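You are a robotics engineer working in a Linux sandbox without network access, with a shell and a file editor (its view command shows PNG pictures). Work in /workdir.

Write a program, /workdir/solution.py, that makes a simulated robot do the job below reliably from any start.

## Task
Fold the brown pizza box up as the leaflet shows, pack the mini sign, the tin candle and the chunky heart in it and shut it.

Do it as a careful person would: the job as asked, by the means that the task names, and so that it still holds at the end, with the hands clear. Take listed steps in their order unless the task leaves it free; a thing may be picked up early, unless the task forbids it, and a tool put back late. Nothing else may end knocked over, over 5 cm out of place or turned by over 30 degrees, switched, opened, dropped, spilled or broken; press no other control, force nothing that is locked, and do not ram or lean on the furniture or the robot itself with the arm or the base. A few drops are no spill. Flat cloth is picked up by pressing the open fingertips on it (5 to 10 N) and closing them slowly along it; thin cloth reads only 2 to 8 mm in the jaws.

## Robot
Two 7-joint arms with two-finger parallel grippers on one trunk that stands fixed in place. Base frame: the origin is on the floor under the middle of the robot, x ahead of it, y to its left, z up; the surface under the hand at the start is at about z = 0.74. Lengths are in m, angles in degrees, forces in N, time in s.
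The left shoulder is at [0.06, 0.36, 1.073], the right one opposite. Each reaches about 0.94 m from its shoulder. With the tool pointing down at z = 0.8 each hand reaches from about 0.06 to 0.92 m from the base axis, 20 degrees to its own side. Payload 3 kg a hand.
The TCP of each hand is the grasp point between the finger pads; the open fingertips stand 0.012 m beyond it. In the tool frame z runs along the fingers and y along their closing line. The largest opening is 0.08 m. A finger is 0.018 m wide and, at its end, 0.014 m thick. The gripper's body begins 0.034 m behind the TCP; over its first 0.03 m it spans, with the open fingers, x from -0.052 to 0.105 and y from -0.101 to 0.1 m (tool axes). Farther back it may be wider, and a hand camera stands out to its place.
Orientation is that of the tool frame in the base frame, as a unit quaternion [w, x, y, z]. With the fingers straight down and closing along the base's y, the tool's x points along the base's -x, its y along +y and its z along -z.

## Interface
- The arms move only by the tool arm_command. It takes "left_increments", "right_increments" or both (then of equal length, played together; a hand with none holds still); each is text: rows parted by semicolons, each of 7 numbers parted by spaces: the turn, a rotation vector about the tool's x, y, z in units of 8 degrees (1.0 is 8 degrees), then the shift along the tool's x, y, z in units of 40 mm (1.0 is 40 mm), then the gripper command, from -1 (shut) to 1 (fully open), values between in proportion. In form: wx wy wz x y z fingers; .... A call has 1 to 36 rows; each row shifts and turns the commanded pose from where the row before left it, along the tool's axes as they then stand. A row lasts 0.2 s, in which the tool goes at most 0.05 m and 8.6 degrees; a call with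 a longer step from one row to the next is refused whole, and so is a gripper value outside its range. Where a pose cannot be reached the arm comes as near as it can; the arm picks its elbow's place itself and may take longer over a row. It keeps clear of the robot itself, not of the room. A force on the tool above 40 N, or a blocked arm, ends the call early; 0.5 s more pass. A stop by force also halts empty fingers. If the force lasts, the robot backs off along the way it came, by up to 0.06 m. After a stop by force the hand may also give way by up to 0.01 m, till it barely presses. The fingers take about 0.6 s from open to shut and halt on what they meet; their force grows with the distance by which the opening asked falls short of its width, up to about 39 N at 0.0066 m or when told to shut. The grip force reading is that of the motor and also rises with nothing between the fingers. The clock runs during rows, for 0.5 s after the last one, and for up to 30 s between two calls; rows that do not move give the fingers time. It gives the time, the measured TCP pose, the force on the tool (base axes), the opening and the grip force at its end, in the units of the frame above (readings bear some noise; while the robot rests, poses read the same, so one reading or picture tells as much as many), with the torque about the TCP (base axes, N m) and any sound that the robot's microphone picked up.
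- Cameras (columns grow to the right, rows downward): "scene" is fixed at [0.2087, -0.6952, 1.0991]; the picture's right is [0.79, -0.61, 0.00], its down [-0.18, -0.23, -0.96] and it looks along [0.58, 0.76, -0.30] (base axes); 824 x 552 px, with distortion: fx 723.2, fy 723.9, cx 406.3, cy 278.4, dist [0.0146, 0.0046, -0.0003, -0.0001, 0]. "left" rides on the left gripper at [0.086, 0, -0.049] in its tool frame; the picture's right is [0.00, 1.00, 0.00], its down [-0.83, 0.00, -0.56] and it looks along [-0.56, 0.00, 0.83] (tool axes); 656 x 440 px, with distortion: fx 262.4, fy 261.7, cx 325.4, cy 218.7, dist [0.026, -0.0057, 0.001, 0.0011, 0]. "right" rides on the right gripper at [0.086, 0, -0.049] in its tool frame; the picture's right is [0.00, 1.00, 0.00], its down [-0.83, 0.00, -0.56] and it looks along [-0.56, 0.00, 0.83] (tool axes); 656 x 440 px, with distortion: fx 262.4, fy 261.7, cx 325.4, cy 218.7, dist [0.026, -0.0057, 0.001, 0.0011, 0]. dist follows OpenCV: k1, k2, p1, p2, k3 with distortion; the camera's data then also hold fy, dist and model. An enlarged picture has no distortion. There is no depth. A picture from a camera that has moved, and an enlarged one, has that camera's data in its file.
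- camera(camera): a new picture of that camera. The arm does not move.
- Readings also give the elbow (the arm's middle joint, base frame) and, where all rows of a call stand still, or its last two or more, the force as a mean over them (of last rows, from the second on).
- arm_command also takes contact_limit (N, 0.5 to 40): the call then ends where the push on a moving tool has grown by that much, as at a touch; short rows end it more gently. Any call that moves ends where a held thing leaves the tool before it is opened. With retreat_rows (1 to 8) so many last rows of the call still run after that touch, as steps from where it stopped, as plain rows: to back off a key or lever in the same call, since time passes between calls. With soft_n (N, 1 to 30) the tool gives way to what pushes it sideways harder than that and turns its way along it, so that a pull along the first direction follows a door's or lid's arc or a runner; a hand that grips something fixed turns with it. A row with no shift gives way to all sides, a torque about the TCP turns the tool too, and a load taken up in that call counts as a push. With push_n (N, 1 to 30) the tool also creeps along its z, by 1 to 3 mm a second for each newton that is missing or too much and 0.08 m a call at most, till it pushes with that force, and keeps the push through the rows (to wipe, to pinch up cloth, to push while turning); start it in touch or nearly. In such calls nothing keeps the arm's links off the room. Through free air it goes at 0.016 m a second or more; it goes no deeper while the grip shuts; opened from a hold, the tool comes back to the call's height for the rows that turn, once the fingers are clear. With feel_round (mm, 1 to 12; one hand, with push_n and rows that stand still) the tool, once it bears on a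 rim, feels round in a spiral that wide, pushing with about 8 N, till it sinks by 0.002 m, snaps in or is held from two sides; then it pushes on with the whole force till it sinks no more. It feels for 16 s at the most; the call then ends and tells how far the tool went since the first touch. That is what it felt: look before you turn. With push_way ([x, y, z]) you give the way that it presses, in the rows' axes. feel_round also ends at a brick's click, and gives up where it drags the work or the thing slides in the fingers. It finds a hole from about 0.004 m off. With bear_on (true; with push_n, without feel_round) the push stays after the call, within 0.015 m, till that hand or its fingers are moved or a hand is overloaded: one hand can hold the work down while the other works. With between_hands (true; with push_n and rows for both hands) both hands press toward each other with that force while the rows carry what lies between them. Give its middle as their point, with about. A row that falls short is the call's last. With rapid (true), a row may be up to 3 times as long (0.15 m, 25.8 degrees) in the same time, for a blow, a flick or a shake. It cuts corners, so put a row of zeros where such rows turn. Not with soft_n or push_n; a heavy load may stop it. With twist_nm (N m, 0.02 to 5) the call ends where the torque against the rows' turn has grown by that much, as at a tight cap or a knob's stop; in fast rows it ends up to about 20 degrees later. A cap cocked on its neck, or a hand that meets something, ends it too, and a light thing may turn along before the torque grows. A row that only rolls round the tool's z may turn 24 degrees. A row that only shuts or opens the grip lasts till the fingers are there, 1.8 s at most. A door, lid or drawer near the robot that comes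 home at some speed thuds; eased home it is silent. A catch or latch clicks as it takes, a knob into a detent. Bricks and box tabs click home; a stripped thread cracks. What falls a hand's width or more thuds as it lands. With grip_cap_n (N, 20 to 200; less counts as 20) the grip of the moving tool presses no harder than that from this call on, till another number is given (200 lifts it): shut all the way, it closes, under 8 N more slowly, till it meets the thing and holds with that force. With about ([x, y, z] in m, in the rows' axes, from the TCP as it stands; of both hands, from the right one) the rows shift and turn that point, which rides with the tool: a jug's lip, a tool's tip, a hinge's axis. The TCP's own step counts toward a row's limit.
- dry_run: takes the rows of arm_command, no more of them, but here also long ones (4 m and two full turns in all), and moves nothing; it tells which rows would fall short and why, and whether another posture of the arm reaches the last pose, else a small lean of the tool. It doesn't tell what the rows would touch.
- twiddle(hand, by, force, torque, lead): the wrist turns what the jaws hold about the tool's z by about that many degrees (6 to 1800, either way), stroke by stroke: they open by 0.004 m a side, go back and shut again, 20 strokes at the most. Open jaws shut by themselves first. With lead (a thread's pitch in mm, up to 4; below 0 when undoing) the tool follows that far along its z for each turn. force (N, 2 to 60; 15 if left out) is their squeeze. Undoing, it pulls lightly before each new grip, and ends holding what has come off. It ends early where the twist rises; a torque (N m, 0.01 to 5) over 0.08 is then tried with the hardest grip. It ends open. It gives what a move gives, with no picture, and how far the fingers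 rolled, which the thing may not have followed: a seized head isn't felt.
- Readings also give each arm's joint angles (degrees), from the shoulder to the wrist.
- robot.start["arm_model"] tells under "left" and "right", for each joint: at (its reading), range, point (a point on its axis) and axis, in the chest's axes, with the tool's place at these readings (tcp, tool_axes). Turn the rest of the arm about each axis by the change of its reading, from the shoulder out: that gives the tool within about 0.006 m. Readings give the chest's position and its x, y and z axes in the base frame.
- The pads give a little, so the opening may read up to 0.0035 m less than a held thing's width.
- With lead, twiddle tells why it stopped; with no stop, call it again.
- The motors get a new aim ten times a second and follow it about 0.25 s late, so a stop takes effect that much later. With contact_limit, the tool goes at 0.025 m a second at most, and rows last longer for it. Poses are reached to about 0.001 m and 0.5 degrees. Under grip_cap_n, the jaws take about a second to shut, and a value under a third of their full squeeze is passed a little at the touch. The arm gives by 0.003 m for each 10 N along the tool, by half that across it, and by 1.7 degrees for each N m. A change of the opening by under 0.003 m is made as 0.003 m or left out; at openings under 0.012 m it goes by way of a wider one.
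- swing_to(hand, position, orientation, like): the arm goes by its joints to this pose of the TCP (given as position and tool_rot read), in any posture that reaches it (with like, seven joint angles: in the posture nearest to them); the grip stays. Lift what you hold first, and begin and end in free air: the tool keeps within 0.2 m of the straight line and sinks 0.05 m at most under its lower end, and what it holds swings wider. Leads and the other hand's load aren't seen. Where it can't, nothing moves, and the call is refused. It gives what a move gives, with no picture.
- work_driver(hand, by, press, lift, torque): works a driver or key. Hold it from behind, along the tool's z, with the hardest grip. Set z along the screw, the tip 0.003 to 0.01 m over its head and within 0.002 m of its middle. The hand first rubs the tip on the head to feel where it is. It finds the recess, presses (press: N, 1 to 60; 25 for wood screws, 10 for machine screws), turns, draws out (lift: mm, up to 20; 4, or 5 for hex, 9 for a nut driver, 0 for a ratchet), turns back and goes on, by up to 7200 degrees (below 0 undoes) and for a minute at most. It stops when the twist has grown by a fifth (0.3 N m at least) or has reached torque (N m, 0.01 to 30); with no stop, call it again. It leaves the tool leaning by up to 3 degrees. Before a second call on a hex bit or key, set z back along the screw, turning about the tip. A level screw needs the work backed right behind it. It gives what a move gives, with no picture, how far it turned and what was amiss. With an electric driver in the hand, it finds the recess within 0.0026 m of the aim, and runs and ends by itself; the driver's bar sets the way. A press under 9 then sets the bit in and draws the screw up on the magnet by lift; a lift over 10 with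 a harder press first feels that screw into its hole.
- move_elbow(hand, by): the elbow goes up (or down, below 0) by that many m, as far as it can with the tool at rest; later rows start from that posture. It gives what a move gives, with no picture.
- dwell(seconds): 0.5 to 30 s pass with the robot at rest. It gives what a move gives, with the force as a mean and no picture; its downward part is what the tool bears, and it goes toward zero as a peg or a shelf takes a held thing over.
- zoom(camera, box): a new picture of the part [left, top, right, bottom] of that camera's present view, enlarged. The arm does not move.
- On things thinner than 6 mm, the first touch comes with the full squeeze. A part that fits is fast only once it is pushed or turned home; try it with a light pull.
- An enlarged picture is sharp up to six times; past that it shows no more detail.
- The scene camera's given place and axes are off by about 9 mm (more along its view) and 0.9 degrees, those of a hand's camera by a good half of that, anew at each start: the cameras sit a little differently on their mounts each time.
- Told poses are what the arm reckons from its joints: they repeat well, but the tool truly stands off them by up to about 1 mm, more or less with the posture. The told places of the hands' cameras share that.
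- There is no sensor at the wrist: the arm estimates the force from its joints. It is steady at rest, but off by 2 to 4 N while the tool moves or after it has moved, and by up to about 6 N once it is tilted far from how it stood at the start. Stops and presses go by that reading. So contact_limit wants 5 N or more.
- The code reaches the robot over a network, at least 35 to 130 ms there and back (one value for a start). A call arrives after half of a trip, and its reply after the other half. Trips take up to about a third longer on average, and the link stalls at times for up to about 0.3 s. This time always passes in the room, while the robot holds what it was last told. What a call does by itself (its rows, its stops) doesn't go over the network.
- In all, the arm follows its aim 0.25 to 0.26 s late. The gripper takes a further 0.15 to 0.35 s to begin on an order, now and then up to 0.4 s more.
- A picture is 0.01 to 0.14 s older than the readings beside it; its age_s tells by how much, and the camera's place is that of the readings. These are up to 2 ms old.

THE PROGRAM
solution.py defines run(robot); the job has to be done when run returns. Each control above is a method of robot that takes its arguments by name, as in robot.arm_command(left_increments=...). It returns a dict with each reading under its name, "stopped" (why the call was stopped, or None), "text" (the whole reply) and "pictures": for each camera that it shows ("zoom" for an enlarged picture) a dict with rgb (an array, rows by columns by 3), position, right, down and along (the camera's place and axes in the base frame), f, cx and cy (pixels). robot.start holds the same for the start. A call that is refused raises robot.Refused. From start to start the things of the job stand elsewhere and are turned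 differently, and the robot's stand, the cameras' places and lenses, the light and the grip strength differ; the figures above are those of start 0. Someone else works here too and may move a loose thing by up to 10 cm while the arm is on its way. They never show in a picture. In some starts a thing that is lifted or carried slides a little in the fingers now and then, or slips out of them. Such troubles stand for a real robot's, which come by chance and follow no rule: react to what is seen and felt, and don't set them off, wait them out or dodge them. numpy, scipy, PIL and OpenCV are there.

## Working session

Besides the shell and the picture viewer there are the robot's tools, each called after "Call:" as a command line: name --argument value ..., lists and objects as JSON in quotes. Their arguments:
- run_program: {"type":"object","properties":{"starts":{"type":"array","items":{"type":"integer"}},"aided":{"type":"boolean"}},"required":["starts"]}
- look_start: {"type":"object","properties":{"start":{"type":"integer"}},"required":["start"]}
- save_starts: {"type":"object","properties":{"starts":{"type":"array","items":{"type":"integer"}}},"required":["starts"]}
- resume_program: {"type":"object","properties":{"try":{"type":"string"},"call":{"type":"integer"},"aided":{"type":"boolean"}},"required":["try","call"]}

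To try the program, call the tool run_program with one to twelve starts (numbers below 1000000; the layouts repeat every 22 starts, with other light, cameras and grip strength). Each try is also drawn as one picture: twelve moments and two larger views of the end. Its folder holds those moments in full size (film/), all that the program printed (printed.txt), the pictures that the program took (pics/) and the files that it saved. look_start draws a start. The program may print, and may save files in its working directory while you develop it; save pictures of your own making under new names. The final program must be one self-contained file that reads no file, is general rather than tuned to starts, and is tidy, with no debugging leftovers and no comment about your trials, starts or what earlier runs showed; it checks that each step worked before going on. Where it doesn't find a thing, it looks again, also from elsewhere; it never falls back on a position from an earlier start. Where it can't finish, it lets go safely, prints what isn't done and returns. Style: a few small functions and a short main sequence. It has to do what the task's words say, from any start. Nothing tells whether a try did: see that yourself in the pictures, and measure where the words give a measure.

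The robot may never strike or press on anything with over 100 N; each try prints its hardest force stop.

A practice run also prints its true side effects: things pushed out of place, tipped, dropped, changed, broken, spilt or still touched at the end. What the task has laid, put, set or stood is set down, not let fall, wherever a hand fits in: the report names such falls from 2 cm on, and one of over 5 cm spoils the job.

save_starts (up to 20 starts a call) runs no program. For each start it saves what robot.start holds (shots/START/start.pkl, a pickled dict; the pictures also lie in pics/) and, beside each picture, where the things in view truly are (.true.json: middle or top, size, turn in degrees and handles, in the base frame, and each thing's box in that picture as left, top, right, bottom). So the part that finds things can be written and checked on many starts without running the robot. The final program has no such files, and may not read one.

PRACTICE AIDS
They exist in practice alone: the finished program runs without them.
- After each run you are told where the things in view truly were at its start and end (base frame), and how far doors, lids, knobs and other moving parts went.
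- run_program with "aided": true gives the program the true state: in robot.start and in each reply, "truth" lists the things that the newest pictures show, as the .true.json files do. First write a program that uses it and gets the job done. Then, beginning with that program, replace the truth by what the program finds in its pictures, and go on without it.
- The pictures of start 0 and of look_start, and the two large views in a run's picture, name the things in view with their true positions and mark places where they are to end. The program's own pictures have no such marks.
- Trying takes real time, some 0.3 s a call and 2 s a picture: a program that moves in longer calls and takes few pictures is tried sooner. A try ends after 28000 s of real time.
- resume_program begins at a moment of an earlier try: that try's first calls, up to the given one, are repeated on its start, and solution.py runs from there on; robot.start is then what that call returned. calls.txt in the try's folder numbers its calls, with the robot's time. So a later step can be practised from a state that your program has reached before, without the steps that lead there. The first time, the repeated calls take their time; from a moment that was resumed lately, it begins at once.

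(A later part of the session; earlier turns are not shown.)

```bash
cd /workdir/dev; wc -l a_base.py b_vis.py c_job.py d_steps.py e_main.py z_dbg.py; cat a_base.py
```

```text
  279 a_base.py
  279 b_vis.py
  316 c_job.py
  317 d_steps.py
  113 e_main.py
  125 z_dbg.py
 1429 total
"""Fold the pizza box, pack the sign, the candle and the heart in it, and shut it.

Lengths are in mm and angles in degrees. The box's frame lies on the table under the middle of its
base, with x toward the far side wall and y toward the front wall.
"""
from collections import defaultdict
from contextlib import suppress

import cv2
import numpy as np
from numpy.linalg import norm
from scipy.optimize import least_squares
from scipy.spatial import cKDTree
from scipy.spatial.transform import Rotation

TOP = 740.0
STILL = (None, None, None)


class Stopped(Exception):
    """A move did not go as planned; the step may be tried again."""


class Unfinished(Exception):
    """The job cannot be carried on."""


# ------------------------------------------------------------------ geometry

def vec(*a):
    return np.array(a, float)


def sin(a):
    return np.sin(np.radians(a))


def cos(a):
    return np.cos(np.radians(a))


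def turn(x, y, z):
    return Rotation.from_rotvec(np.radians([x, y, z])).as_matrix()


def attitude(heading, lean_x=0, lean_y=0):
    """The tool pointing down, its camera toward `heading`, its wrist leaning toward +x and +y."""
    return turn(-lean_y, lean_x, 0) @ turn(0, 0, heading) @ turn(180, 0, 0)


class Frame:
    """A level frame on the table."""

    def __init__(self, x, y, yaw):
        self.o, self.yaw, self.R = vec(x, y, TOP), yaw, turn(0, 0, yaw)

    def at(self, x, y, z=0):
        return self.o + self.R @ vec(x, y, z)

    def local(self, p):
        return (p - self.o) @ self.R

    def sub(self, x, y, yaw):
        return Frame(*self.at(x, y)[:2], self.yaw + yaw)

    def toward(self, other, share):
        return Frame(*(self.o + share * (other.o - self.o))[:2], self.yaw + share * (other.yaw - self.yaw))

    def tool(self, x, y, z, heading, lean=(0, 0), width=80, point=(0, 0, 12)):
        """The hand's pose (position, attitude, opening) that puts `point` of the tool at x, y, z."""
        R = self.R @ attitude(heading, *lean)
        return self.at(x, y, z) - R @ vec(*point), R, width


ROOM = Frame(0, 0, 0)


def rect(x0, x1, y0, y1):
    return [(x0, y0), (x1, y0), (x1, y1), (x0, y1)]


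def mirrored(*half):
    return [*half, *[(-x, y) for x, y in half[::-1]]]


def side_panels(name, s):
    def flip(*outline):
        return [(x * s, y) for x, y in outline]
    side = name + ' side'
    return {side: ('base', (86.6 * s, 0), (s, 0), flip(*rect(86.6, 134.6, -88.2, 88.2))),
            name + ' front ear': (side, (0, 88.2), (0, 1), flip((90, 88.2), (133, 88.2), (133, 127.5), (122.5, 147), (90, 147))),
            name + ' back ear': (side, (0, -88.2), (0, -1), flip((90, -88.2), (133, -88.2), (133, -123), (122.5, -143), (90, -143))),
            name + ' wing': ('lid', (82 * s, 0), (s, 0), flip((82, -305), (122.3, -290), (122.3, -192), (112.5, -173), (99, -157), (82, -145)))}


# The blank's panels: the parent, a point of the crease, the way outward from it, and the outline when flat.
PANELS = {'base': (None, None, None, rect(-86.6, 86.6, -91.5, 91.5)),
          'front wall': ('base', (0, 91.5), (0, 1), rect(-85, 85, 91.5, 139.7)),
          'wall top': ('front wall', (0, 139.7), (0, 1), rect(-83.5, 83.5, 139.7, 146.4)),
          'inner wall': ('wall top', (0, 146.4), (0, 1), mirrored((83.5, 146.4), (81.5, 191.5), (65, 191.5), (63, 194.5), (33, 194.5), (31, 191.5))),
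          'back wall': ('base', (0, -91.5), (0, -1), rect(-85, 85, -139.7, -91.5)),
          'lid': ('back wall', (0, -139.7), (0, -1), rect(-82, 82, -312.5, -139.7)),
          'flap': ('lid', (0, -312.5), (0, -1), mirrored((76, -312.5), (65.5, -351.7))),
          **side_panels('far', 1), **side_panels('near', -1)}


def folded(name, angles):
    """The turn and shift that take a panel from the flat blank to its place at these crease angles."""
    parent, point, out, _ = PANELS[name]
    if parent is None:
        return np.eye(3), np.zeros(3)
    R, o = turn(*(angles.get(name, 0) * vec(out[1], -out[0], 0))), vec(*point, 1.5)
    Rp, tp = folded(parent, angles)
    return Rp @ R, Rp @ (o - R @ o) + tp


def carried(name, angles, x, y):
    """Where a point of a panel's outer face comes to be."""
    R, t = folded(name, angles)
    return R @ vec(x, y, 0) + t


class Box(Frame):
    """Where the box is, and how far its creases are bent."""

    def __init__(self, x, y, yaw, angles=()):
        super().__init__(x, y, yaw)
        self.angles = dict(angles)

    def moved(self, frame):
        return Box(*frame.o[:2], frame.yaw, self.angles)

    def bent(self, angles):
        return Box(*self.o[:2], self.yaw, {**self.angles, **angles})

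    def panel(self, name, points):
        R, t = folded(name, self.angles)
        return (points @ R.T + t) @ self.R.T + self.o

    def outlines(self):
        return [self.panel(name, np.c_[outline, np.zeros(len(outline))]) for name, (*_, outline) in PANELS.items()]

    def faces(self):
        """Each panel's outline as it is seen from above: on its inner face when flat, on its outer face when upright."""
        for name, (*_, outline) in PANELS.items():
            yield name, np.c_[outline, np.full(len(outline), np.clip(4 * folded(name, self.angles)[0][2, 2], 0, 3))]


def along_outline(outline, step):
    """Points all round a polygon, and the side that each lies on."""
    sides = np.roll(outline, -1, 0) - outline
    counts = np.maximum(norm(sides, axis=1) // step, 1).astype(int)
    points = [corner + side * (np.arange(n)[:, None] + 0.5) / n for corner, side, n in zip(outline, sides, counts)]
    return np.concatenate(points), np.repeat(sides, counts, 0)


# ------------------------------------------------------------------ moving

class Hand:
    """One arm. It keeps track of the commanded pose (p, R, w), which the rows are relative to."""

    def __init__(self, robot, name):
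        self.robot, self.name, self.side = robot, name, 1 if name == 'left' else -1
        self.shoulder, self.mount = vec(60, 360 * self.side, 1073), np.zeros(7)
        self.reply, self.way_out, self.other, self.clicks = robot.start, np.zeros(3), None, 0
        self.w = self.width
        self.sync()

    def read(self, key):
        return np.array(self.reply[self.name + '_' + key])

    @property
    def width(self):
        return float(self.read('width')) * 1000

    def pose(self):
        return self.read('position') * 1000, Rotation.from_quat(self.read('tool_rot')[[1, 2, 3, 0]]).as_matrix()

    def point(self, x=0, y=0, z=12):
        p, R = self.pose()
        return p + R @ vec(x, y, z)

    def sync(self):
        (self.p, self.R), self.crept = self.pose(), False

    def angles(self, R):
        """The heading, as the wrist's range has it, and the lean of an attitude."""
        up = -R[:, 2]
        lean = np.degrees(up[:2] / np.sinc(np.arccos(np.clip(up[2], -1, 1)) / np.pi))
        x = turn(lean[1], -lean[0], 0) @ R[:, 0]
        low = -70 * self.side
        return vec((np.degrees(np.arctan2(x[1], x[0])) - low) % 360 + low, *lean)

    def path(self, way, step=40, swing=7.5):
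        """One pose for each row on the way through the given ones, in which None keeps a part as it is."""
        poses = [(self.p, self.R, self.w)]
        for goal in way:
            p, R, w = (old if new is None else new for old, new in zip(poses[-1], goal))
            p0, a0, a = poses[-1][0], self.angles(poses[-1][1]), self.angles(R)
            n = max(1, int(np.ceil(max(norm(p - p0) / step, norm(a - a0) / swing) - 1e-6)))
            poses += [(p0 + t * (p - p0), attitude(*(a0 + t * (a - a0))), w) for t in np.arange(1, n + 1) / n]
        return poses[1:]

    def rows(self, poses):
        rows = []
        for p, R, w in poses:
            spin = np.degrees(Rotation.from_matrix(self.R.T @ R).as_rotvec())
            rows.append(' '.join('%.5f' % v for v in (*spin / 8, *(p - self.p) @ self.R / 40, np.clip(w / 40 - 1, -1, 1))))
            self.p, self.R, self.w = p, R, w
        return ';'.join(rows)

    def go(self, *way, step=40, swing=7.5, push=None, **options):
        if push is not None:
            options.update(push_n=float(norm(push)), push_way=list(push @ self.R / norm(push)))
        return play({self: self.path(way, step, swing)}, **options)

    def can(self, *way):
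        """Whether the arm could go through these poses."""
        state = self.p, self.R, self.w
        rows = self.rows(self.path(way, 150, 30))
        self.p, self.R, self.w = state
        try:
            return self.name + ' hand would fall short' not in self.robot.dry_run(**{self.name + '_increments': rows})
        except self.robot.Refused:
            return False

    def take_posture(self, joints):
        """Keep the tool where it is, and bring the first six joints as near to these angles as that allows."""
        with suppress(self.robot.Refused):
            self.reply = self.other.reply = self.robot.swing_to(hand=self.name, position=list(self.read('position')), orientation=list(self.read('tool_rot')),
                                                                like=[*joints, self.read('joint angles')[6]])
            self.sync()

    def shift(self, d, w=None, **options):
        return self.go((self.p + d, None, w), **options)

    def jaws(self, w):
        self.go((None, None, w), *[STILL] * 4)

    def press(self, force, **options):
        self.go(*[STILL] * 4, push=vec(0, 0, -force), **options)

    def touch(self, depth=9):
        """Sink slowly until the fingers meet something."""
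        if not self.shift(vec(0, 0, -depth), step=0.5, contact_limit=6):
            raise Stopped('nothing was felt under the %s hand' % self.name)

    def enter(self, pose, height=70, aside=60):
        """Come to the pose from above and from the hand's own side."""
        p, R, w = pose
        z = max(p[2] + 15, TOP + height)
        self.go((vec(*self.p[:2], max(self.p[2], z)), None, None), (vec(p[0], p[1] + aside * self.side, z), R, w), (vec(*p[:2], z), R, w), pose)

    def leave(self, d, w=None):
        """Go clear of what the hand bears on."""
        self.go((self.p + d, None, w), STILL, step=25)
        self.sync()


def play(paths, **options):
    """Send hands along their paths, together. True if a touch that was asked for ended the move."""
    count, first = max(map(len, paths.values())), next(iter(paths))
    for i in range(0, count, 36):
        rows = {hand.name + '_increments': hand.rows((path + path[-1:] * count)[i:min(i + 36, count)]) for hand, path in paths.items()}
        first.reply = first.other.reply = reply = first.robot.arm_command(**rows, **options)
        first.clicks += sum(line.count('click') for line in reply['text'].splitlines() if 'heard' in line)
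        trouble = reply['stopped']
        for hand in paths:
            hand.crept = hand.crept or 'push_n' in options
            if not hand.crept and norm(hand.pose()[0] - hand.p) > 6 + norm(hand.read('wrist_force')):
                trouble = trouble or 'the %s hand fell short' % hand.name
        if trouble:
            for hand in (first, first.other):
                if hand in paths or not hand.crept:
                    hand.sync()
            if reply['stopped'] and 'contact_limit' in options:
                return True
            raise Stopped(trouble)
    return False
```

```bash
cd /workdir/dev; cat d_steps.py
```

```text
# ------------------------------------------------------------------ folding

TRAY = {'far side': 89, 'near side': 89, 'far front ear': 90, 'near front ear': 90, 'front wall': 89.3, 'wall top': 90, 'inner wall': 89.3}


def hold(hand, box, x, y, heading, lean=0, width=80, z=3):
    """Press the fingertips on the card and keep pressing, so that the box stays put."""
    hand.enter(box.tool(x, y, z + 3 + 9 * sin(lean), heading, lean * vec(cos(heading), sin(heading)), width))
    hand.touch()
    out = (hand.p - hand.shoulder) * (1, 1, 0)
    hand.go((hand.p - 2.4 * out / norm(out), None, None), STILL, STILL, STILL, push=vec(0, 0, -28), bear_on=True)


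class Pad:
    """A hand that works a panel with the pad of its outer finger. The crease's frame has x pointing outward."""

    def __init__(self, hand, crease, v, heading, slant):
        self.hand, self.crease, self.v, self.slant = hand, crease, v, slant
        self.A = attitude(heading, slant * cos(heading), slant * sin(heading))
        hand.way_out = crease.R @ vec(25, 0, 0)

    def tip(self, width):
        return vec(9 * np.sign(self.slant), np.sign(self.A[0, 1]) * width / 2, 12)

    def stance(self, angle, under):
        """The lean and the opening that keep the rest of the hand clear at this angle of the panel."""
        return np.interp(angle, (40, 135), (20 if under else 3, 22)), np.interp(angle, (45, 100), (80, 45))

    def pose(self, u, z, angle=0, under=False):
        lean, width = self.stance(angle, under)
        R = self.crease.R @ turn(0, lean, 0) @ self.A
        return self.crease.at(u, self.v, z) - R @ self.tip(width), R, width

    def where(self):
        return self.crease.local(self.hand.point(*self.tip(self.hand.width)))


class Flank(Pad):
    """The same with the flank of the shut fingers."""

    def __init__(self, hand, crease, v):
        super().__init__(hand, crease, v, 0, 0)

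    def tip(self, width):
        return vec(-9, 0, 12)

    def stance(self, angle, under):
        return np.interp(angle, (8, 55), (0, 20)), 0


def bite(pad, length, force):
    """Set the fingertip on the table beside the panel's edge and push against the edge. Gives the table's level."""
    pad.hand.go(pad.pose(length + 4, 5))
    pad.hand.touch()
    level = pad.where()[2]
    pad.hand.go(*[STILL] * 7, push=pad.crease.R @ vec(-force, 0, -4))
    return level


def lift_edge(pad, length):
    """Raise a flat panel's edge by friction, so that it stays a little up and a fingertip gets under it."""
    hand, R = pad.hand, pad.crease.R
    hand.enter(pad.pose(length + 4, 5))
    for force in (15, 17, 19, 21):
        level = bite(pad, length, force)
        (u, _, z), start = pad.where(), hand.p
        first, last = np.degrees(np.arcsin(np.clip([(z - level) / length, 21 / length], 0, 1)))
        arc = [length * vec(cos(a) - cos(first), 0, sin(a) - sin(first)) for a in np.linspace(first, last, 9)[1:]]
        hand.go(*[(start + R @ d, None, None) for d in arc], push=R @ vec(-force, 0, 0))
        slipped = u + arc[-1][0] - pad.where()[0]
        hand.leave(R @ vec(22 + max(slipped, 0), 0, 0))
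        if slipped < 4:
            return
        hand.go(pad.pose(length + 4, 12))
    raise Stopped("the fingertip kept slipping off the panel's edge")


def bend(pad, length, now, top, overhangs=False):
    """Carry a panel from the angle `now` round to `top`, and ease it back to where it comes to rest."""
    hand, under, offset = pad.hand, overhangs or now > 14, 0

    def at(angle):
        lean = pad.stance(angle, under)[0]
        lap = np.interp(angle, (35, 70), (12 if under else 4, 8))
        r, lower = (length, lap) if angle < 90 - lean else (length - lap, 0)
        u = r * cos(angle) + 1.5 * sin(angle) - lower * sin(lean) - np.interp(angle, (35, 90), (3, 0) if under else (0, -5))
        z = r * sin(angle) + 1.5 - 1.5 * cos(angle) - lower * cos(lean)
        p, R, w = pad.pose(u, z if overhangs or not under else max(z, 3), angle, under)
        return p + offset, R, w

    if under:
        hand.enter(pad.pose(length + 8, -12 if overhangs else 5, 0, under))
        hand.go(at(0 if overhangs else 10), step=8)
    else:
        lift_edge(pad, length)
        bite(pad, length, 15)
        offset = hand.p - at(4)[0]
    hand.go(*[at(a) for a in np.r_[np.arange(8, 50, 5), np.linspace(53, top - 15, 12), np.linspace(top - 14, top, 12)]], STILL, STILL, STILL)
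    hand.go(*[at(a) for a in np.linspace(top, 0.55 * top - 6, 7)])


# The sides are bent nearly flat, so that they spring back to upright.
def fold_far_side(left, right, box):
    hold(right, box, -30, -30, 235, 20)
    bend(Pad(left, box.sub(86.6, 0, 0), 48, 94, 12), 48, box.angles.get('far side', 0), 173)


def fold_near_side(left, right, box):
    hold(left, box, 20, 55, 90)
    bend(Pad(right, box.sub(-86.6, 0, 180), 68, 90, 15), 48, 0, 173, overhangs=True)


def sweep_ear(hand, box, ear, heading, lean, top):
    """Swing an ear inward with the shut fingers, which just touch its outer face all the way."""
    s, e = np.sign(PANELS[ear][3][0][0]), PANELS[ear][2][1]
    corners = grid((9, -9), (14, -14), (0, -25)).reshape(-1, 3) @ attitude(heading, *lean).T
    way = []
    for angle in (-60, -45, -30, -20, *np.linspace(-10, top, 17)):
        angles = {PANELS[ear][0]: 88, ear: angle}
        spot, outward = carried(ear, angles, 111 * s, e * np.interp(angle, (-60, -10), (116, 132.2))), -folded(ear, angles)[0][:, 2]
        tip, level = vec(*spot[:2], 25), outward * (1, 1, 0)
        way.append(box.tool(*(tip - level * ((tip + corners - spot) @ outward).min() / (level @ outward)), heading, lean, 0))
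    hand.enter(way[0], height=90, aside=0)
    hand.go(*way[1:], STILL, *way[-2:10:-2])
    hand.shift(vec(0, 0, 65))


def fold_front_ears(left, right, box):
    hold(right, box, 0, -175, 270)
    for ear in ('far front ear', 'near front ear'):
        sweep_ear(left, box, ear, 90, (0, 15), 150)


def strip_point(wall, kink, r=191.5):
    """A point of the inner wall's outer face, with the front wall raised by `wall` and its top bent by `kink`."""
    inner = min(14, kink / 2)
    return carried('inner wall', {'front wall': wall, 'wall top': kink - inner, 'inner wall': inner}, 0, r)


def crease_front(left, right, box):
    """Bend the front strip at its top. Each round leaves its end higher, so that the next has a safer hold."""
    hold(right, box, 0, -70, 270)
    pad = Pad(left, box.sub(0, 91.5, 90), -6, 90, -6)
    left.enter(pad.pose(104, 5))
    for rest, *stages in (((0, 0), (4, 8), (6, 17), (2, 8)), ((0, 2), (4, 10), (7, 22), (8, 32), (3, 18)),
                          ((1, 6), (4, 14), (8, 26), (13, 38), (19, 50), (25, 58), (14, 38))):
        bite(pad, 100, 13)
        origin = left.p + left.R @ pad.tip(80) - box.R @ strip_point(*rest)
        leans = [box.R @ turn(-0.6 * wall, 0, 0) @ box.R.T @ left.R for wall, _ in stages]
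        left.go(*[(origin + box.R @ strip_point(*stage) - R @ pad.tip(80), R, None) for stage, R in zip(stages, leans)], step=4)
        left.leave(left.way_out)


def roll_front(left, right, box):
    """Roll the front strip over the ears with one finger, the other behind the front wall, and press its tabs home."""
    def finger(y, z, width):
        return box.tool(0, y, z, 180, (0, 18), width, (0, -width / 2 - 14, 10))

    def curl(wall, kink, width):
        point = strip_point(wall, kink) - 13 * vec(0, sin(18), cos(18)) if wall + kink < 72 else strip_point(wall, kink, 178.5)
        return finger(*point[1:], width)

    def astride(y, z, width=28, lean=18):
        return box.tool(0, y, z, 180, (0, lean), width, (0, max(width, 9) / 2, 12))

    hold(right, box, 0, -70, 270)
    left.enter(finger(198, 13, 0), height=110, aside=0)
    left.go(*[curl(*stage) for stage in ((6, 26, 0), (18, 45, 0), (30, 58, 14), (45, 65, 27), (62, 70, 40), (76, 78, 40))], step=4)
    left.go(*[astride(y, 42.5, width, lean) for y, width, lean in ((110, 40, 18), (105, 36, 20), (100, 32, 22), (95.5, 28, 25))], step=3)
    left.go(*[astride(*place) for place in ((95.5, 40), (94, 35), (93, 28), (93, 16))], step=3, swing=3)
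    right.leave(vec(0, 0, 75))
    right.shift(vec(0, -150, 45))
    left.go(astride(93, 16, lean=0), swing=3)
    lock_front(left, box)


def lock_front(left, box):
    """Squeeze the front wall, which is between the fingers, and press its top until the tabs click into their slots."""
    for width in (20, 13, 0):
        left.go((None, None, width), STILL, STILL, STILL)
    if left.width > 13:
        raise Stopped('the inner wall is stuck')
    left.jaws(30)
    left.shift(vec(0, 0, 60))
    hold(left, box, 0, 85.5, 90, z=52)


def press_tabs(left, right, box):
    left.enter(box.tool(0, 88, 16, 180, width=50), 90, 0)
    lock_front(left, box)


def fold_back_ears(left, right, box):
    hold(left, box, 0, 85.5, 90, z=52)
    for ear in ('far back ear', 'near back ear'):
        sweep_ear(right, box, ear, 270, (-10, -20), 176)


# The wings are bent no further than needed: it is their spring against the side walls that holds the lid shut.
def fold_far_wing(left, right, box):
    hold(left, box, -20, -203, 141, 22, 60)
    bend(Pad(right, box.sub(82, 0, 0), -271, 270, 18), 40.3, box.angles.get('far wing', 0), 104)


def fold_near_wing(left, right, box):
    hold(left, box, 18, -167, 88, 22, 65)
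    bend(Pad(right, box.sub(-82, 0, 180), 270, 90, 10), 40.3, 0, 104, overhangs=True)


def fold_flap(left, right, box):
    hold(left, box, 0, -178, 98, 19)
    bend(Flank(right, box.sub(0, -312.5, -90), 25), 39.2, box.angles.get('flap', 0), 170)


def pinch_front(left, box):
    left.enter(box.tool(0, 88, 25, 180, width=36), 90, 0)
    left.jaws(0)
    if not 6 < left.width < 14:
        raise Stopped('the front wall is not between the fingers')


def lid_point(wall, lid, r=312.5):
    return carried('lid', {'back wall': wall, 'lid': lid}, 0, -r)


def behind_lid(box, wall, lid, x, lap):
    """The flank of the shut fingers against the lid's outer face, `lap` short of its end."""
    p = lid_point(wall, lid, 313) - lap * vec(0, -sin(20), cos(20)) if wall + lid < 70 else lid_point(wall, lid, 313 - lap)
    return box.tool(x, *p[1:], 270, (0, -20), 0, (-9, 0, 12))


def lift_lid(left, right, box):
    """Lift the lid by its flap, which bends the back wall enough for a finger to get under the lid."""
    def at(angle, width=None):
        lean = angle * 0.47
        p = lid_point(angle, 0, 312.5 + min(4, angle / 2)) + 1.5 * vec(0, sin(angle), cos(angle)) + 11 * vec(0, sin(lean), cos(lean))
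        return box.tool(0, *p[1:], 180, (0, lean), width)

    now = box.angles.get('back wall', 0)
    pinch_front(left, box)
    left.press(10, bear_on=True)
    right.enter(at(now, 30), 90, 0)
    right.jaws(0)
    if right.width < 1:
        raise Stopped('the flap is not between the fingers')
    right.go(*[at(a) for a in np.r_[np.arange(now + 4, 68, 4), 68, np.arange(62, 16, -4)]])
    right.jaws(30)


def raise_back(left, right, box):
    """Push the lid over, so that the back wall stays raised."""
    def at(total):
        wall = min(total - 5, 85)
        return behind_lid(box, wall, total - wall, 0, np.interp(total, (20, 150), (26, 50)))

    left.enter(box.tool(0, 86.5, 60, 90, (0, 30), 0, (-9, 0, 12)), 90)
    left.touch(14)
    left.press(20, bear_on=True)
    now = box.angles['back wall'] + box.angles['lid']
    p, R, w = at(now)
    right.way_out = box.R @ vec(0, -40, 0)
    right.enter((p + right.way_out, R, w), 130)
    right.go(*[at(a) for a in np.r_[np.arange(now, 138, 3), 138, np.arange(132, 44, -6)]])


def slide_tray(left, right, box, goal):
    pinch_front(left, box)
    p, R = goal.at(*box.local(left.p)), goal.R @ box.R.T @ left.R
    left.shift(vec(0, 0, 1))
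    left.go((p + vec(0, 0, 1), R, None), (p, R, None), STILL, step=8, swing=2)
    left.jaws(36)


# ------------------------------------------------------------------ shutting

def at_wing(box, hand, wall, lid, wing, out):
    """The hand's shut fingers at the outer face of the wing on its side, `out` away from it."""
    s = -hand.side
    name, heading, lean = ('far wing', 375, (36, -4)) if s > 0 else ('near wing', 165, (-36, -4))
    corner = min(grid((9, -9), (14, -14), [12]).reshape(-1, 3), key=lambda c: s * (attitude(heading, *lean) @ c)[0])
    spot = carried(name, {'back wall': wall, 'lid': lid, name: wing}, 109 * s, -274.7)
    return box.tool(*(spot + vec(s * out, 0, 0)), heading, lean, 0, corner)


def tuck_wings(left, right, box):
    """Squeeze both wings in and carry the lid forward by them until they are inside the side walls."""
    wall, lid = box.angles['back wall'], box.angles['lid']
    for hand in (left, right):
        p, R, w = at_wing(box, hand, wall, lid, 40, 40)
        hand.way_out = box.R @ vec(-40 * hand.side, 0, 0)
        hand.go((vec(*hand.p[:2], TOP + 280), None, None), (p + vec(0, 0, 100), R, w), (p, R, w))
    stages = [(wall, lid, 40, out) for out in (25, 12, 4)] + [(wall, lid, a, -3 * (a - 40) / 55) for a in np.linspace(40, 95, 8)]
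    for total in np.linspace(wall + lid, 159, 25)[1:]:
        raised = np.interp(total, (wall + lid, 140), (wall, 88))
        stages.append((raised, total - raised, 95, -3))
    stages += [(88, 71, 95, out) for out in (3, 10, 30)]
    play({hand: [at_wing(box, hand, *stage) for stage in stages] for hand in (left, right)})


def press_lid(left, right, box):
    """Bring the lid down, with the flap pushed in behind the front wall."""
    def on_lid(total):
        return behind_lid(box, 88, total - 88, 20, 50)

    def at_flap(y, z):
        return box.tool(-30, y, z, 90, (0, 32), 0, (-9, 0, 12))

    right.go(on_lid(135), on_lid(150))
    right.go(on_lid(164), STILL, step=5)
    left.go(at_flap(130, 150), at_flap(120, 67))
    left.go(at_flap(76, 67), STILL, step=6)
    right.go(on_lid(171), STILL, step=4)
    left.go(at_flap(100, 70), at_flap(130, 130), step=10)
    right.go(on_lid(176), on_lid(182), STILL, step=4)
    right.shift(vec(0, 0, 10), step=3)
```

```bash
cd /workdir/dev; cat e_main.py; cat z_dbg.py
```

```text
# ------------------------------------------------------------------ the job

def drag(left, right, box, goal):
    """Slide the open blank with a fingertip of each hand pressed on it."""
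    spots = {left: (0, -15, (4, 5)), right: (0, -260, (-15, -12))}
    for hand, (x, y, lean) in spots.items():
        hand.enter(box.tool(x, y, 9, 180, lean, 0))
        hand.touch()
    count = int(max(norm(box.at(x, y) - goal.at(x, y)) for x, y, _ in spots.values()) / 5) + 2
    frames = [box.toward(goal, share) for share in np.linspace(0, 1, count + 1)]
    play({hand: [(hand.p + frame.at(x, y) - box.at(x, y), hand.R, 0) for frame in frames] for hand, (x, y, _) in spots.items()}, push_n=6)


def square_up(left, right, box, goal):
    """Turn and shift the open blank into line by pushing its edges with the fingertips, just above the table."""
    goal = goal.sub(0, goal.local(box.at(0, -80))[1] + 80, 0)
    edges = {left: (82.5, 175), right: (122.3, -241)}
    wanted = [box.local(goal.at(0, y))[0] for _, y in edges.values()]
    # A push at one end moves the other end the opposite way, which the side to push from has to allow for.
    sides = dict(zip(edges, np.where(vec([2.2, 0.84], [0.84, 3.8]) @ wanted > 0, -1, 1)))

    def beside(hand, frame, gap, z=0.9):
        (x, y), s = edges[hand], sides[hand]
        return frame.tool(s * (x + gap), y, z, 180, (-3 * s, 0), 0, (9 * s, 0, 12))

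    for hand in edges:
        hand.enter(beside(hand, box, 6, 8))
    frames = [box.toward(goal, share) for share in np.linspace(0, 1, int(max(np.abs(wanted)) / 5) + 3)]
    play({hand: [beside(hand, box, 6, 4), beside(hand, box, 6), beside(hand, box, 3), *[beside(hand, frame, 0) for frame in frames + [goal]],
                 beside(hand, goal, 4), beside(hand, goal, 4, 20)] for hand in edges})


def attempt(job, posture, move, *args):
    """Make a move with both hands, and take them off the work however it went."""
    with suppress(Stopped):
        job.stand_back(posture)
        move(job.left, job.right, job.box, *args)
    job.let_go()


def align(job, slack):
    """Bring the box to within `slack` of its station."""
    for _ in range(10):
        if job.stances is OVER_BLANK:
            make_room(job)
        if all((abs(job.box.at(0, y) - job.station.at(0, y))[:2] < (slack, 3 * slack)).all() for y in (0, -270)):
            return
        _, goal, *beyond = route(job)
        attempt(job, ELBOWS_UP, slide_tray if job.locked else drag if beyond else square_up, goal)
        job.box = job.box.moved(goal)
        job.look({})
    raise Unfinished('the box could not be moved into place')


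def fold(job, move, expected, done, slack=25):
    """Make a move until the creases' angles are seen to be as `done` wants them. It should leave them as `expected`."""
    for tries_left in range(4, -1, -1):
        if done(defaultdict(float, job.box.angles)):
            return
        if tries_left:
            align(job, slack)
            attempt(job, ELBOWS_OUT, move)
            job.look(expected)
    raise Unfinished('"%s" did not work' % move.__name__.replace('_', ' '))


def fold_tray(job):
    table = job.table
    job.station = Frame(table.near + 93, np.clip(110, table.right + 385, table.left - 220), 0)
    fold(job, fold_far_side, {'far side': 88, 'far front ear': -34, 'far back ear': -34}, lambda a: a['far side'] > 78, slack=6)
    fold(job, fold_near_side, {'near side': 88, 'near front ear': -34, 'near back ear': -34}, lambda a: a['near side'] > 70)
    fold(job, fold_front_ears, {'far front ear': 72, 'near front ear': 72}, lambda a: min(a['far front ear'], a['near front ear']) > 45)
    fold(job, crease_front, {'wall top': 21, 'front wall': 4, 'inner wall': 0}, lambda a: carried('inner wall', a, 0, 191.5)[2] > 18)
    fold(job, roll_front, TRAY, lambda a: a['front wall'] + a['wall top'] + a['inner wall'] > 230)
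    fold(job, press_tabs, TRAY, lambda a: job.left.clicks + job.right.clicks >= 2)
    job.box, job.locked = job.box.bent(TRAY), TRAY
    fold(job, fold_back_ears, {'far back ear': 90, 'near back ear': 90}, lambda a: min(a['far back ear'], a['near back ear']) > 45)


def fold_lid(job):
    fold(job, fold_far_wing, {'far wing': 50}, lambda a: a['far wing'] > 35)
    fold(job, fold_near_wing, {'near wing': 50}, lambda a: a['near wing'] > 30, slack=15)
    fold(job, fold_flap, {'flap': 88}, lambda a: a['flap'] > 65)
    fold(job, lift_lid, {'back wall': 15, 'lid': 0}, lambda a: a['back wall'] + a['lid'] > 8)
    job.stances = OVER_TRAY
    fold(job, raise_back, {'back wall': 41, 'lid': 22}, lambda a: a['back wall'] > 28)


def pack_items(job):
    job.station, job.stances = Frame(job.table.near + 80, 40, -60), OVER_STATION
    align(job, 12)
    for item in job.items:
        pack(job, item)


def shut_lid(job):
    fold(job, tuck_wings, {'lid': 70, 'back wall': 87, 'far wing': 88, 'near wing': 88}, lambda a: a['back wall'] + a['lid'] > 135)
    fold(job, press_lid, {'lid': 91, 'back wall': 90}, lambda a: a['back wall'] + a['lid'] > 174, slack=np.inf)


def run(robot):
    job = Job(robot)
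    steps = [('find the things', Job.survey), ('fold the tray', fold_tray), ('fold the lid and the back wall', fold_lid),
             ('pack the items', pack_items), ('shut the lid', shut_lid)]
    try:
        while steps:
            steps[0][1](job)
            steps.pop(0)
    except (Unfinished, Stopped, robot.Refused) as trouble:
        print('Not done: %s (%s).' % (', '.join(name for name, _ in steps), trouble))
    job.let_go()


# ---- development only
import pickle, time
np.set_printoptions(precision=1, suppress=True, linewidth=200)
NAMES = {'left side': 'far side', 'right side': 'near side', 'left front ear': 'far front ear', 'right front ear': 'near front ear', 'left back ear': 'far back ear',
         'right back ear': 'near back ear', 'left lid wing': 'far wing', 'right lid wing': 'near wing', 'lid flap': 'flap'}
D = {'n': 0, 'T': {}, 'job': None, 't': 0}
def short(n): return 'FW' if n == 'front wall' else ''.join(w[0] for w in n.split()) if ' ' in n else n
def true_pose(T):
    A, B = [], []
    for n, a in (('', (0, 0)), (' right side', (-86.6, 0)), (' left side', (86.6, 0)), (' front wall', (0, 91.5)), (' back wall', (0, -91.5))):
        t = T.get('brown pizza box' + n)
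        if t: A.append(a); B.append(t.get('pivot', t['centre'])[:2])
    if len(A) < 2: return None
    A, B = np.array(A), np.array(B) * 1000; a, b = A - A.mean(0), B - B.mean(0)
    yaw = np.degrees(np.arctan2((a[:, 0] * b[:, 1] - a[:, 1] * b[:, 0]).sum(), (a * b).sum()))
    return vec(*(B.mean(0) - turn(0, 0, yaw)[:2, :2] @ A.mean(0)), yaw)
def log(*a):
    print('%d/%ds' % (D['n'], D['t']), *a, file=open('log.txt', 'a'))
    if D.get('echo'): print('%d/%ds' % (D['n'], D['t']), *a)
class Spy:
    def __init__(self, robot): self.r, self.start, self.Refused = robot, robot.start, robot.Refused
    def __getattr__(self, k):
        def call(**kw):
            D['n'] += 1
            r = getattr(self.r, k)(**kw)
            D['t'] = r.get('time', D['t'])
            if k not in ('camera', 'dry_run'):
                import traceback
                where = ' '.join('%s:%d' % (f.name, f.lineno) for f in traceback.extract_stack()[:-1] if f.name not in ('g', 'go', 'play', 'run', 'attempt', '<module>'))[-90:]
                with open('trace.pkl', 'ab') as f: pickle.dump((D['n'], where, kw, {a: b for a, b in r.items() if a not in ('pictures', 'truth')}), f)
            D['T'].update({t['name']: t for t in r.get('truth') or []} if k == 'camera' else {})
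            for l in r['text'].split('\n'):
                if 'heard' in l: log('  ', l)
            return r
        return call
def _stopped(self, *a): Exception.__init__(self, *a); log('  STOP', str(a[0])[:150], [h.pose()[0] - h.p for h in D['job'].hands] if 'short' in str(a[0]) else '')
Stopped.__init__ = _stopped
def report(job, tag, expected=()):
    T, b = D['T'], job.box
    A = {NAMES.get(n[16:], n[16:]): t['now'] for n, t in T.items() if 'now' in t}
    tp = true_pose(T)
    log(tag, vec(*b.o[:2], b.yaw), '' if tp is None else 'err %s' % (vec(*b.o[:2], b.yaw) - tp), ' '.join('%s=%.0f(%s)' % (short(c), b.angles[c], '%.0f' % A[c] if c in A else '') for c in expected))
def save(job, tag):
    state = {k: (vars(v) if isinstance(v, (Frame, Table)) else v) for k, v in vars(job).items() if k in ('box', 'table', 'leaflet', 'station', 'stances')}
    state.update(mounts=[h.mount for h in job.hands], items=[i.frame and vars(i.frame) for i in job.items], packed=len(job.packed), clicks=job.left.clicks + job.right.clicks)
    pickle.dump(state, open('state_%d.pkl' % D['n'], 'wb'))
def restore(robot, s):
    job = Job(Spy(robot))
    def make(cls, d):
        if d is None: return None
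        o = cls.__new__(cls); o.__dict__.update(d); return o
    job.box, job.table, job.station, job.leaflet = make(Box, s['box']), make(Table, s['table']), make(Frame, s['station']), s['leaflet']
    job.stances = [x for x in (OVER_BLANK, OVER_TRAY, OVER_STATION) if x == s['stances']][0] if s['stances'] in (OVER_BLANK, OVER_TRAY, OVER_STATION) else OVER_STATION
    for h, m in zip(job.hands, s['mounts']): h.mount[:] = m
    for i, f in zip(job.items, s['items']): i.frame = make(Frame, f)
    job.packed = job.items[:s['packed']]
    if job.box.angles.get('front wall') == 89.3 or s.get('clicks', 0) > 1: job.locked = TRAY; job.box = job.box.bent(TRAY); job.left.clicks = 2
    return job
def wrap(owner, name, after):
    f = owner[name] if isinstance(owner, dict) else getattr(owner, name)
    def g(*a, **k):
        r = f(*a, **k); after(r, *a, **k); return r
    g.__name__ = name
    owner.__setitem__(name, g) if isinstance(owner, dict) else setattr(owner, name, g)
def item_err(item):
    t = D['T'].get(item.name)
    return '%s %s' % (vec(*item.frame.o[:2], item.frame.yaw), '' if not t else 'err %s' % vec(*(item.frame.o[:2] - vec(*t['centre'][:2]) * 1000), (item.frame.yaw - t['yaw'] + item.period / 2) % item.period - item.period / 2))
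def _survey(r, job):
    report(job, 'survey'); log(' table', vec(job.table.near, job.table.right, job.table.left), 'leaflet', job.leaflet[0, :2], job.leaflet[-23, :2], [h.mount for h in job.hands])
    log(' ', *[item_err(i) for i in job.items]); save(job, '')
wrap(Job, '__init__', lambda r, job, robot: D.update(job=job))
wrap(Job, 'survey', _survey)
_views = Job.views
def _fresh(self, *a):
    D['T'] = {}; return _views(self, *a)
Job.views = _fresh
wrap(Job, 'look', lambda r, job, expected=(): (report(job, ' look', expected), save(job, '')))
wrap(Job, 'search', lambda r, job, item, views=(): log('  searched', item.name, item_err(item)))
wrap(Item, 'sight', lambda r, item, view, a=0: a or log('  sight', item.name, r, item_err(item)))
wrap(globals(), 'fit_box', lambda r, *a, **k: r or log('  fit failed'))
wrap(globals(), 'choose_grip', lambda g, job, item: log('  grip', item.name, g.hand.name, 'h %.0f' % g.hand.angles(g.pose(item.frame)[1])[0], g.pitch, g.roll, 'room %.0f' % g.clearance(item.frame, obstacles_to(job, item))))
wrap(globals(), 'pick', lambda g, job, item: log('  held %.1f' % g.hand.width))
wrap(globals(), 'lower', lambda r, job, g, f, level: log('  lowered %.1f' % r, vec(*f.o[:2], f.yaw), 'w %.1f' % g.hand.width))
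_attempt = attempt
def attempt(job, posture, move, *a):
    log(move.__name__); _attempt(job, posture, move, *a)
_run = run
def _bite(level, pad, length, force): log('   bite', force, 'level %.1f' % level, pad.where(), pad.hand.read('wrist_force') @ pad.crease.R)
wrap(globals(), 'bite', _bite)
_go = Hand.go
def _g(self, *way, **k):
    r = _go(self, *way, **k)
    if len(way) == 36 or len(way) == 8 and 'push' in k: log('   arc', len(way), D['job'].box.local(self.point()), self.read('wrist_force') @ D['job'].box.R)
    return r
Hand.go = _g
def run(robot): _run(Spy(robot))
SEEN = {}
def peek(tag, hand=None, cams=('scene',)):
    job = D['job']
    T = {t['name']: t for c in cams for t in job.robot.camera(camera=c).get('truth') or []}
    A = {short(NAMES.get(n[16:], n[16:])): t['now'] for n, t in T.items() if 'now' in t}
    tp = true_pose(T)
    log('  ', tag, '|', ' '.join('%s=%.0f' % (k, a) for k, a in A.items() if abs(a - SEEN.get(k, 0)) > 0.9), '|', tp,
        '' if hand is None else '| tip %s F %s w %.1f' % (job.box.local(hand.point()), hand.read('wrist_force') @ job.box.R, hand.width))
    SEEN.update({k: v for k, v in A.items() if abs(v - SEEN.get(k, 0)) > 0.9})
def trace(name='left', cams=('scene',)):
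    go = Hand.go
    def g(self, *a, **k):
        r = go(self, *a, **k)
        if self.name in name: peek(self.name[0] + ' ' + ' '.join(k), self, cams)
        return r
    Hand.go = g
_view_init = View.__init__
def _vi(self, picture, mount):
    _view_init(self, picture, mount); self.raw = {**picture, 'rgb': cv2.imencode('.png', picture['rgb'])[1]}
View.__init__ = _vi
_measure = Job.measure
def _m(self, views, box, creases):
    if not hasattr(views[0], 'saved'):
        views[0].saved = True
        pickle.dump(dict(views=[(v.raw, v.mount.copy()) for v in views], box=vars(self.box.moved(box)), creases=dict(creases), table=vars(self.table), truth=D['T']), open('look_%d.pkl' % D['n'], 'wb'))
    return _measure(self, views, box, creases)
Job.measure = _m
```

```bash
cd /workdir/dev; cat c_job.py
```

```text
# ------------------------------------------------------------------ keeping track

# Where the left and the right hand look from: x, y, height of the fingertips, heading.
OVER_TABLE = (((520, 200, 280, 180), (520, -240, 280, 180)), ((690, 340, 280, 90), (690, -390, 280, 270)))
OVER_BLANK = (((10, 150, 230, 90), (10, -300, 230, 270)),)
OVER_TRAY = (((0, 90, 240, 90), (-150, -160, 250, 180)),)
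OVER_STATION = (((-70, 20, 240, 180), (170, -30, 240, 360)),)
# With the elbows out, the wrists keep clear of each other when the hands work side by side.
ELBOWS_UP, ELBOWS_OUT = (-14, 12, 11, 113, -2, 55), (-70, 38, 78, 112, -42, 66)


class Job:
    """The hands, and what is known of the table and the things on it."""

    def __init__(self, robot):
        self.robot = robot
        self.hands = self.left, self.right = Hand(robot, 'left'), Hand(robot, 'right')
        self.left.other, self.right.other = self.right, self.left
        self.items, self.packed, self.locked = things_to_pack(), [], {}
        self.box = self.table = self.leaflet = self.station = None
        self.stances = OVER_BLANK

    def view(self, hand):
        view = View(self.robot.camera(camera=hand.name)['pictures'][hand.name], hand.mount)
        if self.leaflet is not None:
            view.hide(self.leaflet)
        return view

    def views(self, frame, stances, aside=0):
        """Pictures from these stances; with `aside`, from so much higher and farther out."""
        views = []
        for pair in stances:
            ways = {}
            for hand, (x, y, z, heading) in zip(self.hands, pair):
                p, R, w = frame.tool(x, y + aside * hand.side, z + aside, heading)
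                ways[hand] = hand.path([(vec(*hand.p[:2], max(p[2], hand.p[2])), None, None), (p, R, w)])
            with suppress(Stopped):
                play(ways)
            views += [self.view(hand) for hand in self.hands]
        return views

    def survey(self):
        """Find the blank, the table, the leaflet and the items, and learn how the cameras sit."""
        for aside in (0, 40, -40, 80):
            for hand in self.hands:
                hand.mount[:] = 0
            views = self.views(ROOM, OVER_TABLE, aside)
            self.box = fit_box(views, find_box(views, {}), mounts=[hand.mount for hand in self.hands])
            with suppress(Stopped):
                if self.box:
                    self.table = Table(views, self.box)
                    self.leaflet = find_leaflet(views, self.box, self.table)
                    break
        else:
            raise Unfinished('the blank, the table and the leaflet were not all found')
        for view in views:
            view.hide(self.leaflet)
        for item in self.items:
            self.search(item, views)

    def search(self, item, views=()):
        """Find the item in these views, or else in new ones."""
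        for aside in (0, -70, 60, -120, None):
            if views and any(item.find(some, self.table) for some in (views, *zip(views))):
                return
            if aside is not None:
                views = self.views(ROOM, OVER_TABLE, aside if self.stances is OVER_BLANK else abs(aside))
        raise Unfinished('the %s was not found' % item.name)

    def look(self, expected):
        """See where the box is now and how it is bent, given the creases that should have changed. Check on the items."""
        for aside in (0, 70, 130):
            views = self.views(self.box, self.stances, aside)
            seen = self.measure(views, self.box, expected) or self.measure(views, find_box(views, self.box.bent(expected).angles), expected)
            if seen:
                self.box = seen
                for item in self.items:
                    if item not in self.packed and item.gone(views):
                        self.search(item, views)
                return
        raise Unfinished('the box was not recognised')

    def measure(self, views, place, expected):
        """The box as these views show it. The creases are judged a second time once its place is known well."""
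        for _ in range(2):
            box = place and guess_angles(views, self.box.moved(place), self.table, expected)
            place = box and fit_box(views, box, [crease for crease in box.angles if crease not in self.locked])
        return place

    def let_go(self):
        """Open what is gripped and take both hands off the work, the one that pushed first."""
        for hand in sorted(self.hands, key=lambda hand: -norm(hand.way_out)):
            with suppress(Stopped):
                if hand.w == 0 and hand.width > 1:
                    hand.jaws(min(80, hand.width + 20))
                if hand.way_out.any():
                    hand.leave(hand.way_out)
            with suppress(Stopped):
                hand.leave(vec(0, 0, max(0, TOP + 130 - hand.p[2])))
            hand.way_out = np.zeros(3)

    def stand_back(self, posture):
        """Wait high up, each hand on its own side."""
        play({hand: hand.path([(vec(*hand.p[:2], max(hand.p[2], TOP + 260)), None, None),
                               ROOM.tool(660, 30 + 400 * hand.side, 260, 180 - 90 * hand.side)]) for hand in self.hands})
        for hand in self.hands:
            if abs(hand.read('joint angles')[:3] - posture[:3]).max() > 20:
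                hand.take_posture(posture)


# ------------------------------------------------------------------ carrying

# Where the card and the hands come near the table during the folding, in the box's frame.
WORKROOM = [rect(-150, 150, -305, 190), rect(0, 185, 35, 115), rect(0, 172, -300, -240), rect(-95, 95, 0, 205),
            rect(-25, 25, 0, 285), rect(-150, 135, -392, 0), rect(-30, 70, -425, 0)]
# The same while the blank is squared up.
PUSHROOM = [rect(-108, 108, 160, 190), rect(-148, 148, -256, -226)]


class Grip:
    """How a hand holds an item: its heading in the item's frame, and its lean about and across the closing line."""

    def __init__(self, hand, item, heading, pitch=0, roll=0):
        self.hand, self.item, self.heading, self.pitch, self.roll = hand, item, heading, pitch, roll
        self.opening = item.width + 22

    def pose(self, frame, z=0, width=None):
        height = max(9, self.item.height - 19) + 0.3 * abs(self.roll)
        return frame.sub(0, 0, self.heading).tool(0, 0, z + height, 0, (-self.pitch, self.roll), self.opening if width is None else width)

    def clearance(self, frame, obstacles):
        """How far the hand stays off the obstacles; below zero if it is out of reach or would meet the table."""
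        p, R, w = self.pose(frame)
        to_shoulder = (self.hand.shoulder - p) @ R + (0, 0, 210)
        if np.hypot(norm(to_shoulder[:2]) - 88, to_shoulder[2]) > 708:
            return -1
        parts = [((-9, 9), (s * w / 2, s * (w / 2 + 15)), (-8, 12)) for s in (1, -1)]
        parts += [((-30, 30), (-100, 100), (-90, -34)), ((-52, 105), (-30, 30), (-100, -50)), ((-50, 50), (-50, 50), (-280, -100))]
        points = np.concatenate([grid(*[np.linspace(a, b, 2 + int(abs(b - a) / 18)) for a, b in part]).reshape(-1, 3) for part in parts]) @ R.T + p
        return obstacles.query(points)[0].min() if points[:, 2].min() > TOP + 2 else -1


def obstacles_to(job, item):
    card = np.concatenate([along_outline(outline, 8)[0] for outline in job.box.outlines()])
    others = [other.points(other.frame) for other in job.items if other is not item]
    return cKDTree(np.concatenate([job.leaflet, card[card[:, 2] > TOP + 8], *others]))


def way_to(job, hand, pose, z):
    """The way, at the height z, to above a pose, by a lane that is clear of both the leaflet and the lid."""
    (x, y, _), R, w = pose
    lane = job.table.near + 180
    return [(vec(*hand.p[:2], z), None, None), (vec(lane, hand.p[1], z), None, None), (vec(lane, y, z), R, w), (vec(x, y, z), R, w)]


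def choose_grip(job, item):
    """The plainest grip that is within reach and clear of other things."""
    obstacles, options = obstacles_to(job, item), []
    for hand in job.hands:
        for heading in range(0, 360, 15 if item.period == 1 else 180):
            for pitch, roll in grid((0, -8, 8, 16, 24, 32, 40, 46), (0, 5, -5, 10, -10)).reshape(-1, 2):
                grip = Grip(hand, item, heading, pitch, roll)
                room = grip.clearance(item.frame, obstacles)
                twist = abs(hand.angles(grip.pose(item.frame)[1])[0] - 180 + 60 * hand.side)
                if room > 0 and twist < 170:
                    options.append((3 * abs(pitch) + 6 * abs(roll) + 500 / min(room, 30) + twist / 20 + abs(item.frame.o[1] - hand.shoulder[1]) / 5, grip))
    for _, grip in sorted(options, key=lambda option: option[0])[:40]:
        pose = grip.pose(item.frame)
        if grip.hand.can(*way_to(job, grip.hand, pose, TOP + 260)[:3], (pose[0] - 100 * pose[1][:, 2], None, None), pose):
            return grip
    raise Unfinished('the %s is out of reach' % item.name)


def sight(job, grip, frame):
    """Look at the item from just behind the grip; True if it is seen."""
    p, R, _ = grip.pose(frame)
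    grip.hand.go((p - 100 * R[:, 2], R, 80))
    grip.item.frame = frame
    return grip.item.sight(job.view(grip.hand))


def pick(job, item):
    """Take hold of the item, which may not be where it was seen last. Gives the grip."""
    for _ in range(5):
        job.stand_back(ELBOWS_UP)
        grip, known = choose_grip(job, item), item.frame
        hand = grip.hand
        hand.go(*way_to(job, hand, grip.pose(known), TOP + 260)[:3])
        if not sight(job, grip, known):
            job.search(item)
            continue
        turned = (item.frame.yaw - known.yaw + item.period / 2) % item.period - item.period / 2
        item.frame = Frame(*item.frame.o[:2], known.yaw + turned)
        if norm(item.frame.o - known.o) < 15 and abs(turned) < 12:
            p, R, w = grip.pose(item.frame)
            hand.go((p - 40 * R[:, 2], R, w))
            if not hand.go((p, R, w), step=5, contact_limit=10):
                hand.jaws(0)
                if abs(hand.width - item.width) < 4:
                    return grip
                hand.jaws(80)
            hand.go((p - 100 * R[:, 2], R, 80))
    raise Unfinished('the %s could not be gripped' % item.name)


def lower(job, grip, frame, level):
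    """Carry the item over what stands in its way and lower it until it touches. Gives how much too high that is."""
    hand, grip.roll = grip.hand, 0
    p, R, w = grip.pose(frame, level, 0)
    clear = 62 if job.box.angles else 42
    hand.go(*way_to(job, hand, (p, R, w), p[2] - level + clear), step=25, swing=6)
    if abs(hand.width - grip.item.width) > 8:
        raise Stopped('the %s has slipped' % grip.item.name)
    hand.go((p + vec(0, 0, 5), R, w), step=5, contact_limit=8) or hand.touch(12)
    return hand.pose()[0][2] - p[2]


def release(job, grip, frame, gap):
    hand = grip.hand
    hand.shift(vec(0, 0, 0.5))
    hand.jaws(hand.width + gap)
    hand.shift(-70 * hand.R[:, 2], step=20)
    sight(job, grip, frame) or job.search(grip.item)


def route(job):
    """The places on the box's way to its station. The open blank is dragged there as it lies, and then squared up."""
    stop = job.station.sub(0, -137, job.box.yaw - job.station.yaw).sub(0, 137, 0)
    direct = job.locked or (abs(stop.o - job.box.o)[:2] < (25, 12)).all()
    return [job.box, job.station] if direct else [job.box, stop, job.station]


def workroom(job):
    """The map of where no item may stand: round the folding station, and on the box's way there."""
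    places = route(job)
    legs = [[start.toward(end, share) for share in np.linspace(0, 1, 15)] for start, end in zip(places, places[1:])]
    polygons = [outline for leg in legs for frame in leg for outline in job.box.moved(frame).outlines()]
    for frames, shapes in (([job.station], WORKROOM), (legs[-1], PUSHROOM)):
        polygons += [np.array([frame.at(*corner) for corner in shape]) for frame in frames for shape in shapes]
    return covered(polygons, 6)


def within(area, points):
    return area[tuple(np.clip(cells(points).round().astype(int), 0, np.subtract(area.shape, 1)).T)].any()


def parking_place(job, grip):
    """The nearest place out of the way at which the item can be set down, and later taken with an upright hand."""
    item, hand, obstacles = grip.item, grip.hand, obstacles_to(job, grip.item)
    taken = cv2.dilate(workroom(job).astype(np.uint8), np.ones((5, 5))) > 0
    places = grid(XS[::3], YS[::3])
    places = places[job.table.holds(places, 30) & ~taken[::3, ::3] & (norm(places - hand.shoulder[:2], axis=-1) < 792)]
    options = [(norm(place - item.frame.o[:2]) + abs(by) / 2, *place, item.frame.yaw + by) for place in places for by in range(-180, 180, 30)]
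    for least in (25, 12, 5):
        for _, *pose in sorted(options):
            frame = Frame(*pose)
            points = item.points(frame)
            if within(taken, points) or not job.table.holds(points, -3).all() or obstacles.query(points)[0].min() < least + 10:
                continue
            grips = Grip(hand, item, grip.heading, grip.pitch), Grip(hand, item, grip.heading)
            if all(g.clearance(frame, obstacles) > least for g in grips) and hand.can(*way_to(job, hand, grips[0].pose(frame), TOP + 70), grips[0].pose(frame)):
                return frame
    return item.frame


def park(job, grip):
    frame = parking_place(job, grip)
    lower(job, grip, frame, 0)
    release(job, grip, frame, 20)


def carry(job, item, put):
    """Pick the item and put it somewhere. If that goes wrong, let go of it low and find it again."""
    try:
        put(job, pick(job, item))
    except Stopped:
        for hand in job.hands:
            if hand.w == 0 and hand.width > 10:
                with suppress(Stopped):
                    hand.touch(90)
        job.let_go()
        job.search(item)


def make_room(job):
    """Move the items that are in the way of the folding."""
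    for _ in range(8):
        area = workroom(job)
        blocking = [item for item in job.items if within(area, item.points(item.frame))]
        if not blocking:
            return
        carry(job, min(blocking, key=lambda item: item.frame.o[0]), park)
    raise Unfinished('there is no room to fold the box')


def put_in_box(job, grip):
    """Set the item on its spot in the box. One that is held askew, or meets something, is set aside for a new grip."""
    item, (x, y, heading) = grip.item, grip.item.spot
    if grip.pitch:
        return park(job, grip)
    frame = job.box.sub(x, y, heading - grip.heading)
    if lower(job, grip, frame, 3) > 9:
        return park(job, grip)
    release(job, grip, frame, 7)


def pack(job, item):
    for _ in range(6):
        carry(job, item, put_in_box)
        job.look({})
        x, y, _ = job.box.local(item.points(item.frame)).T
        if abs(x).max() < 80 and -88 < y.min() and y.max() < 78:
            return job.packed.append(item)
    raise Unfinished('the %s is not in the box' % item.name)
```

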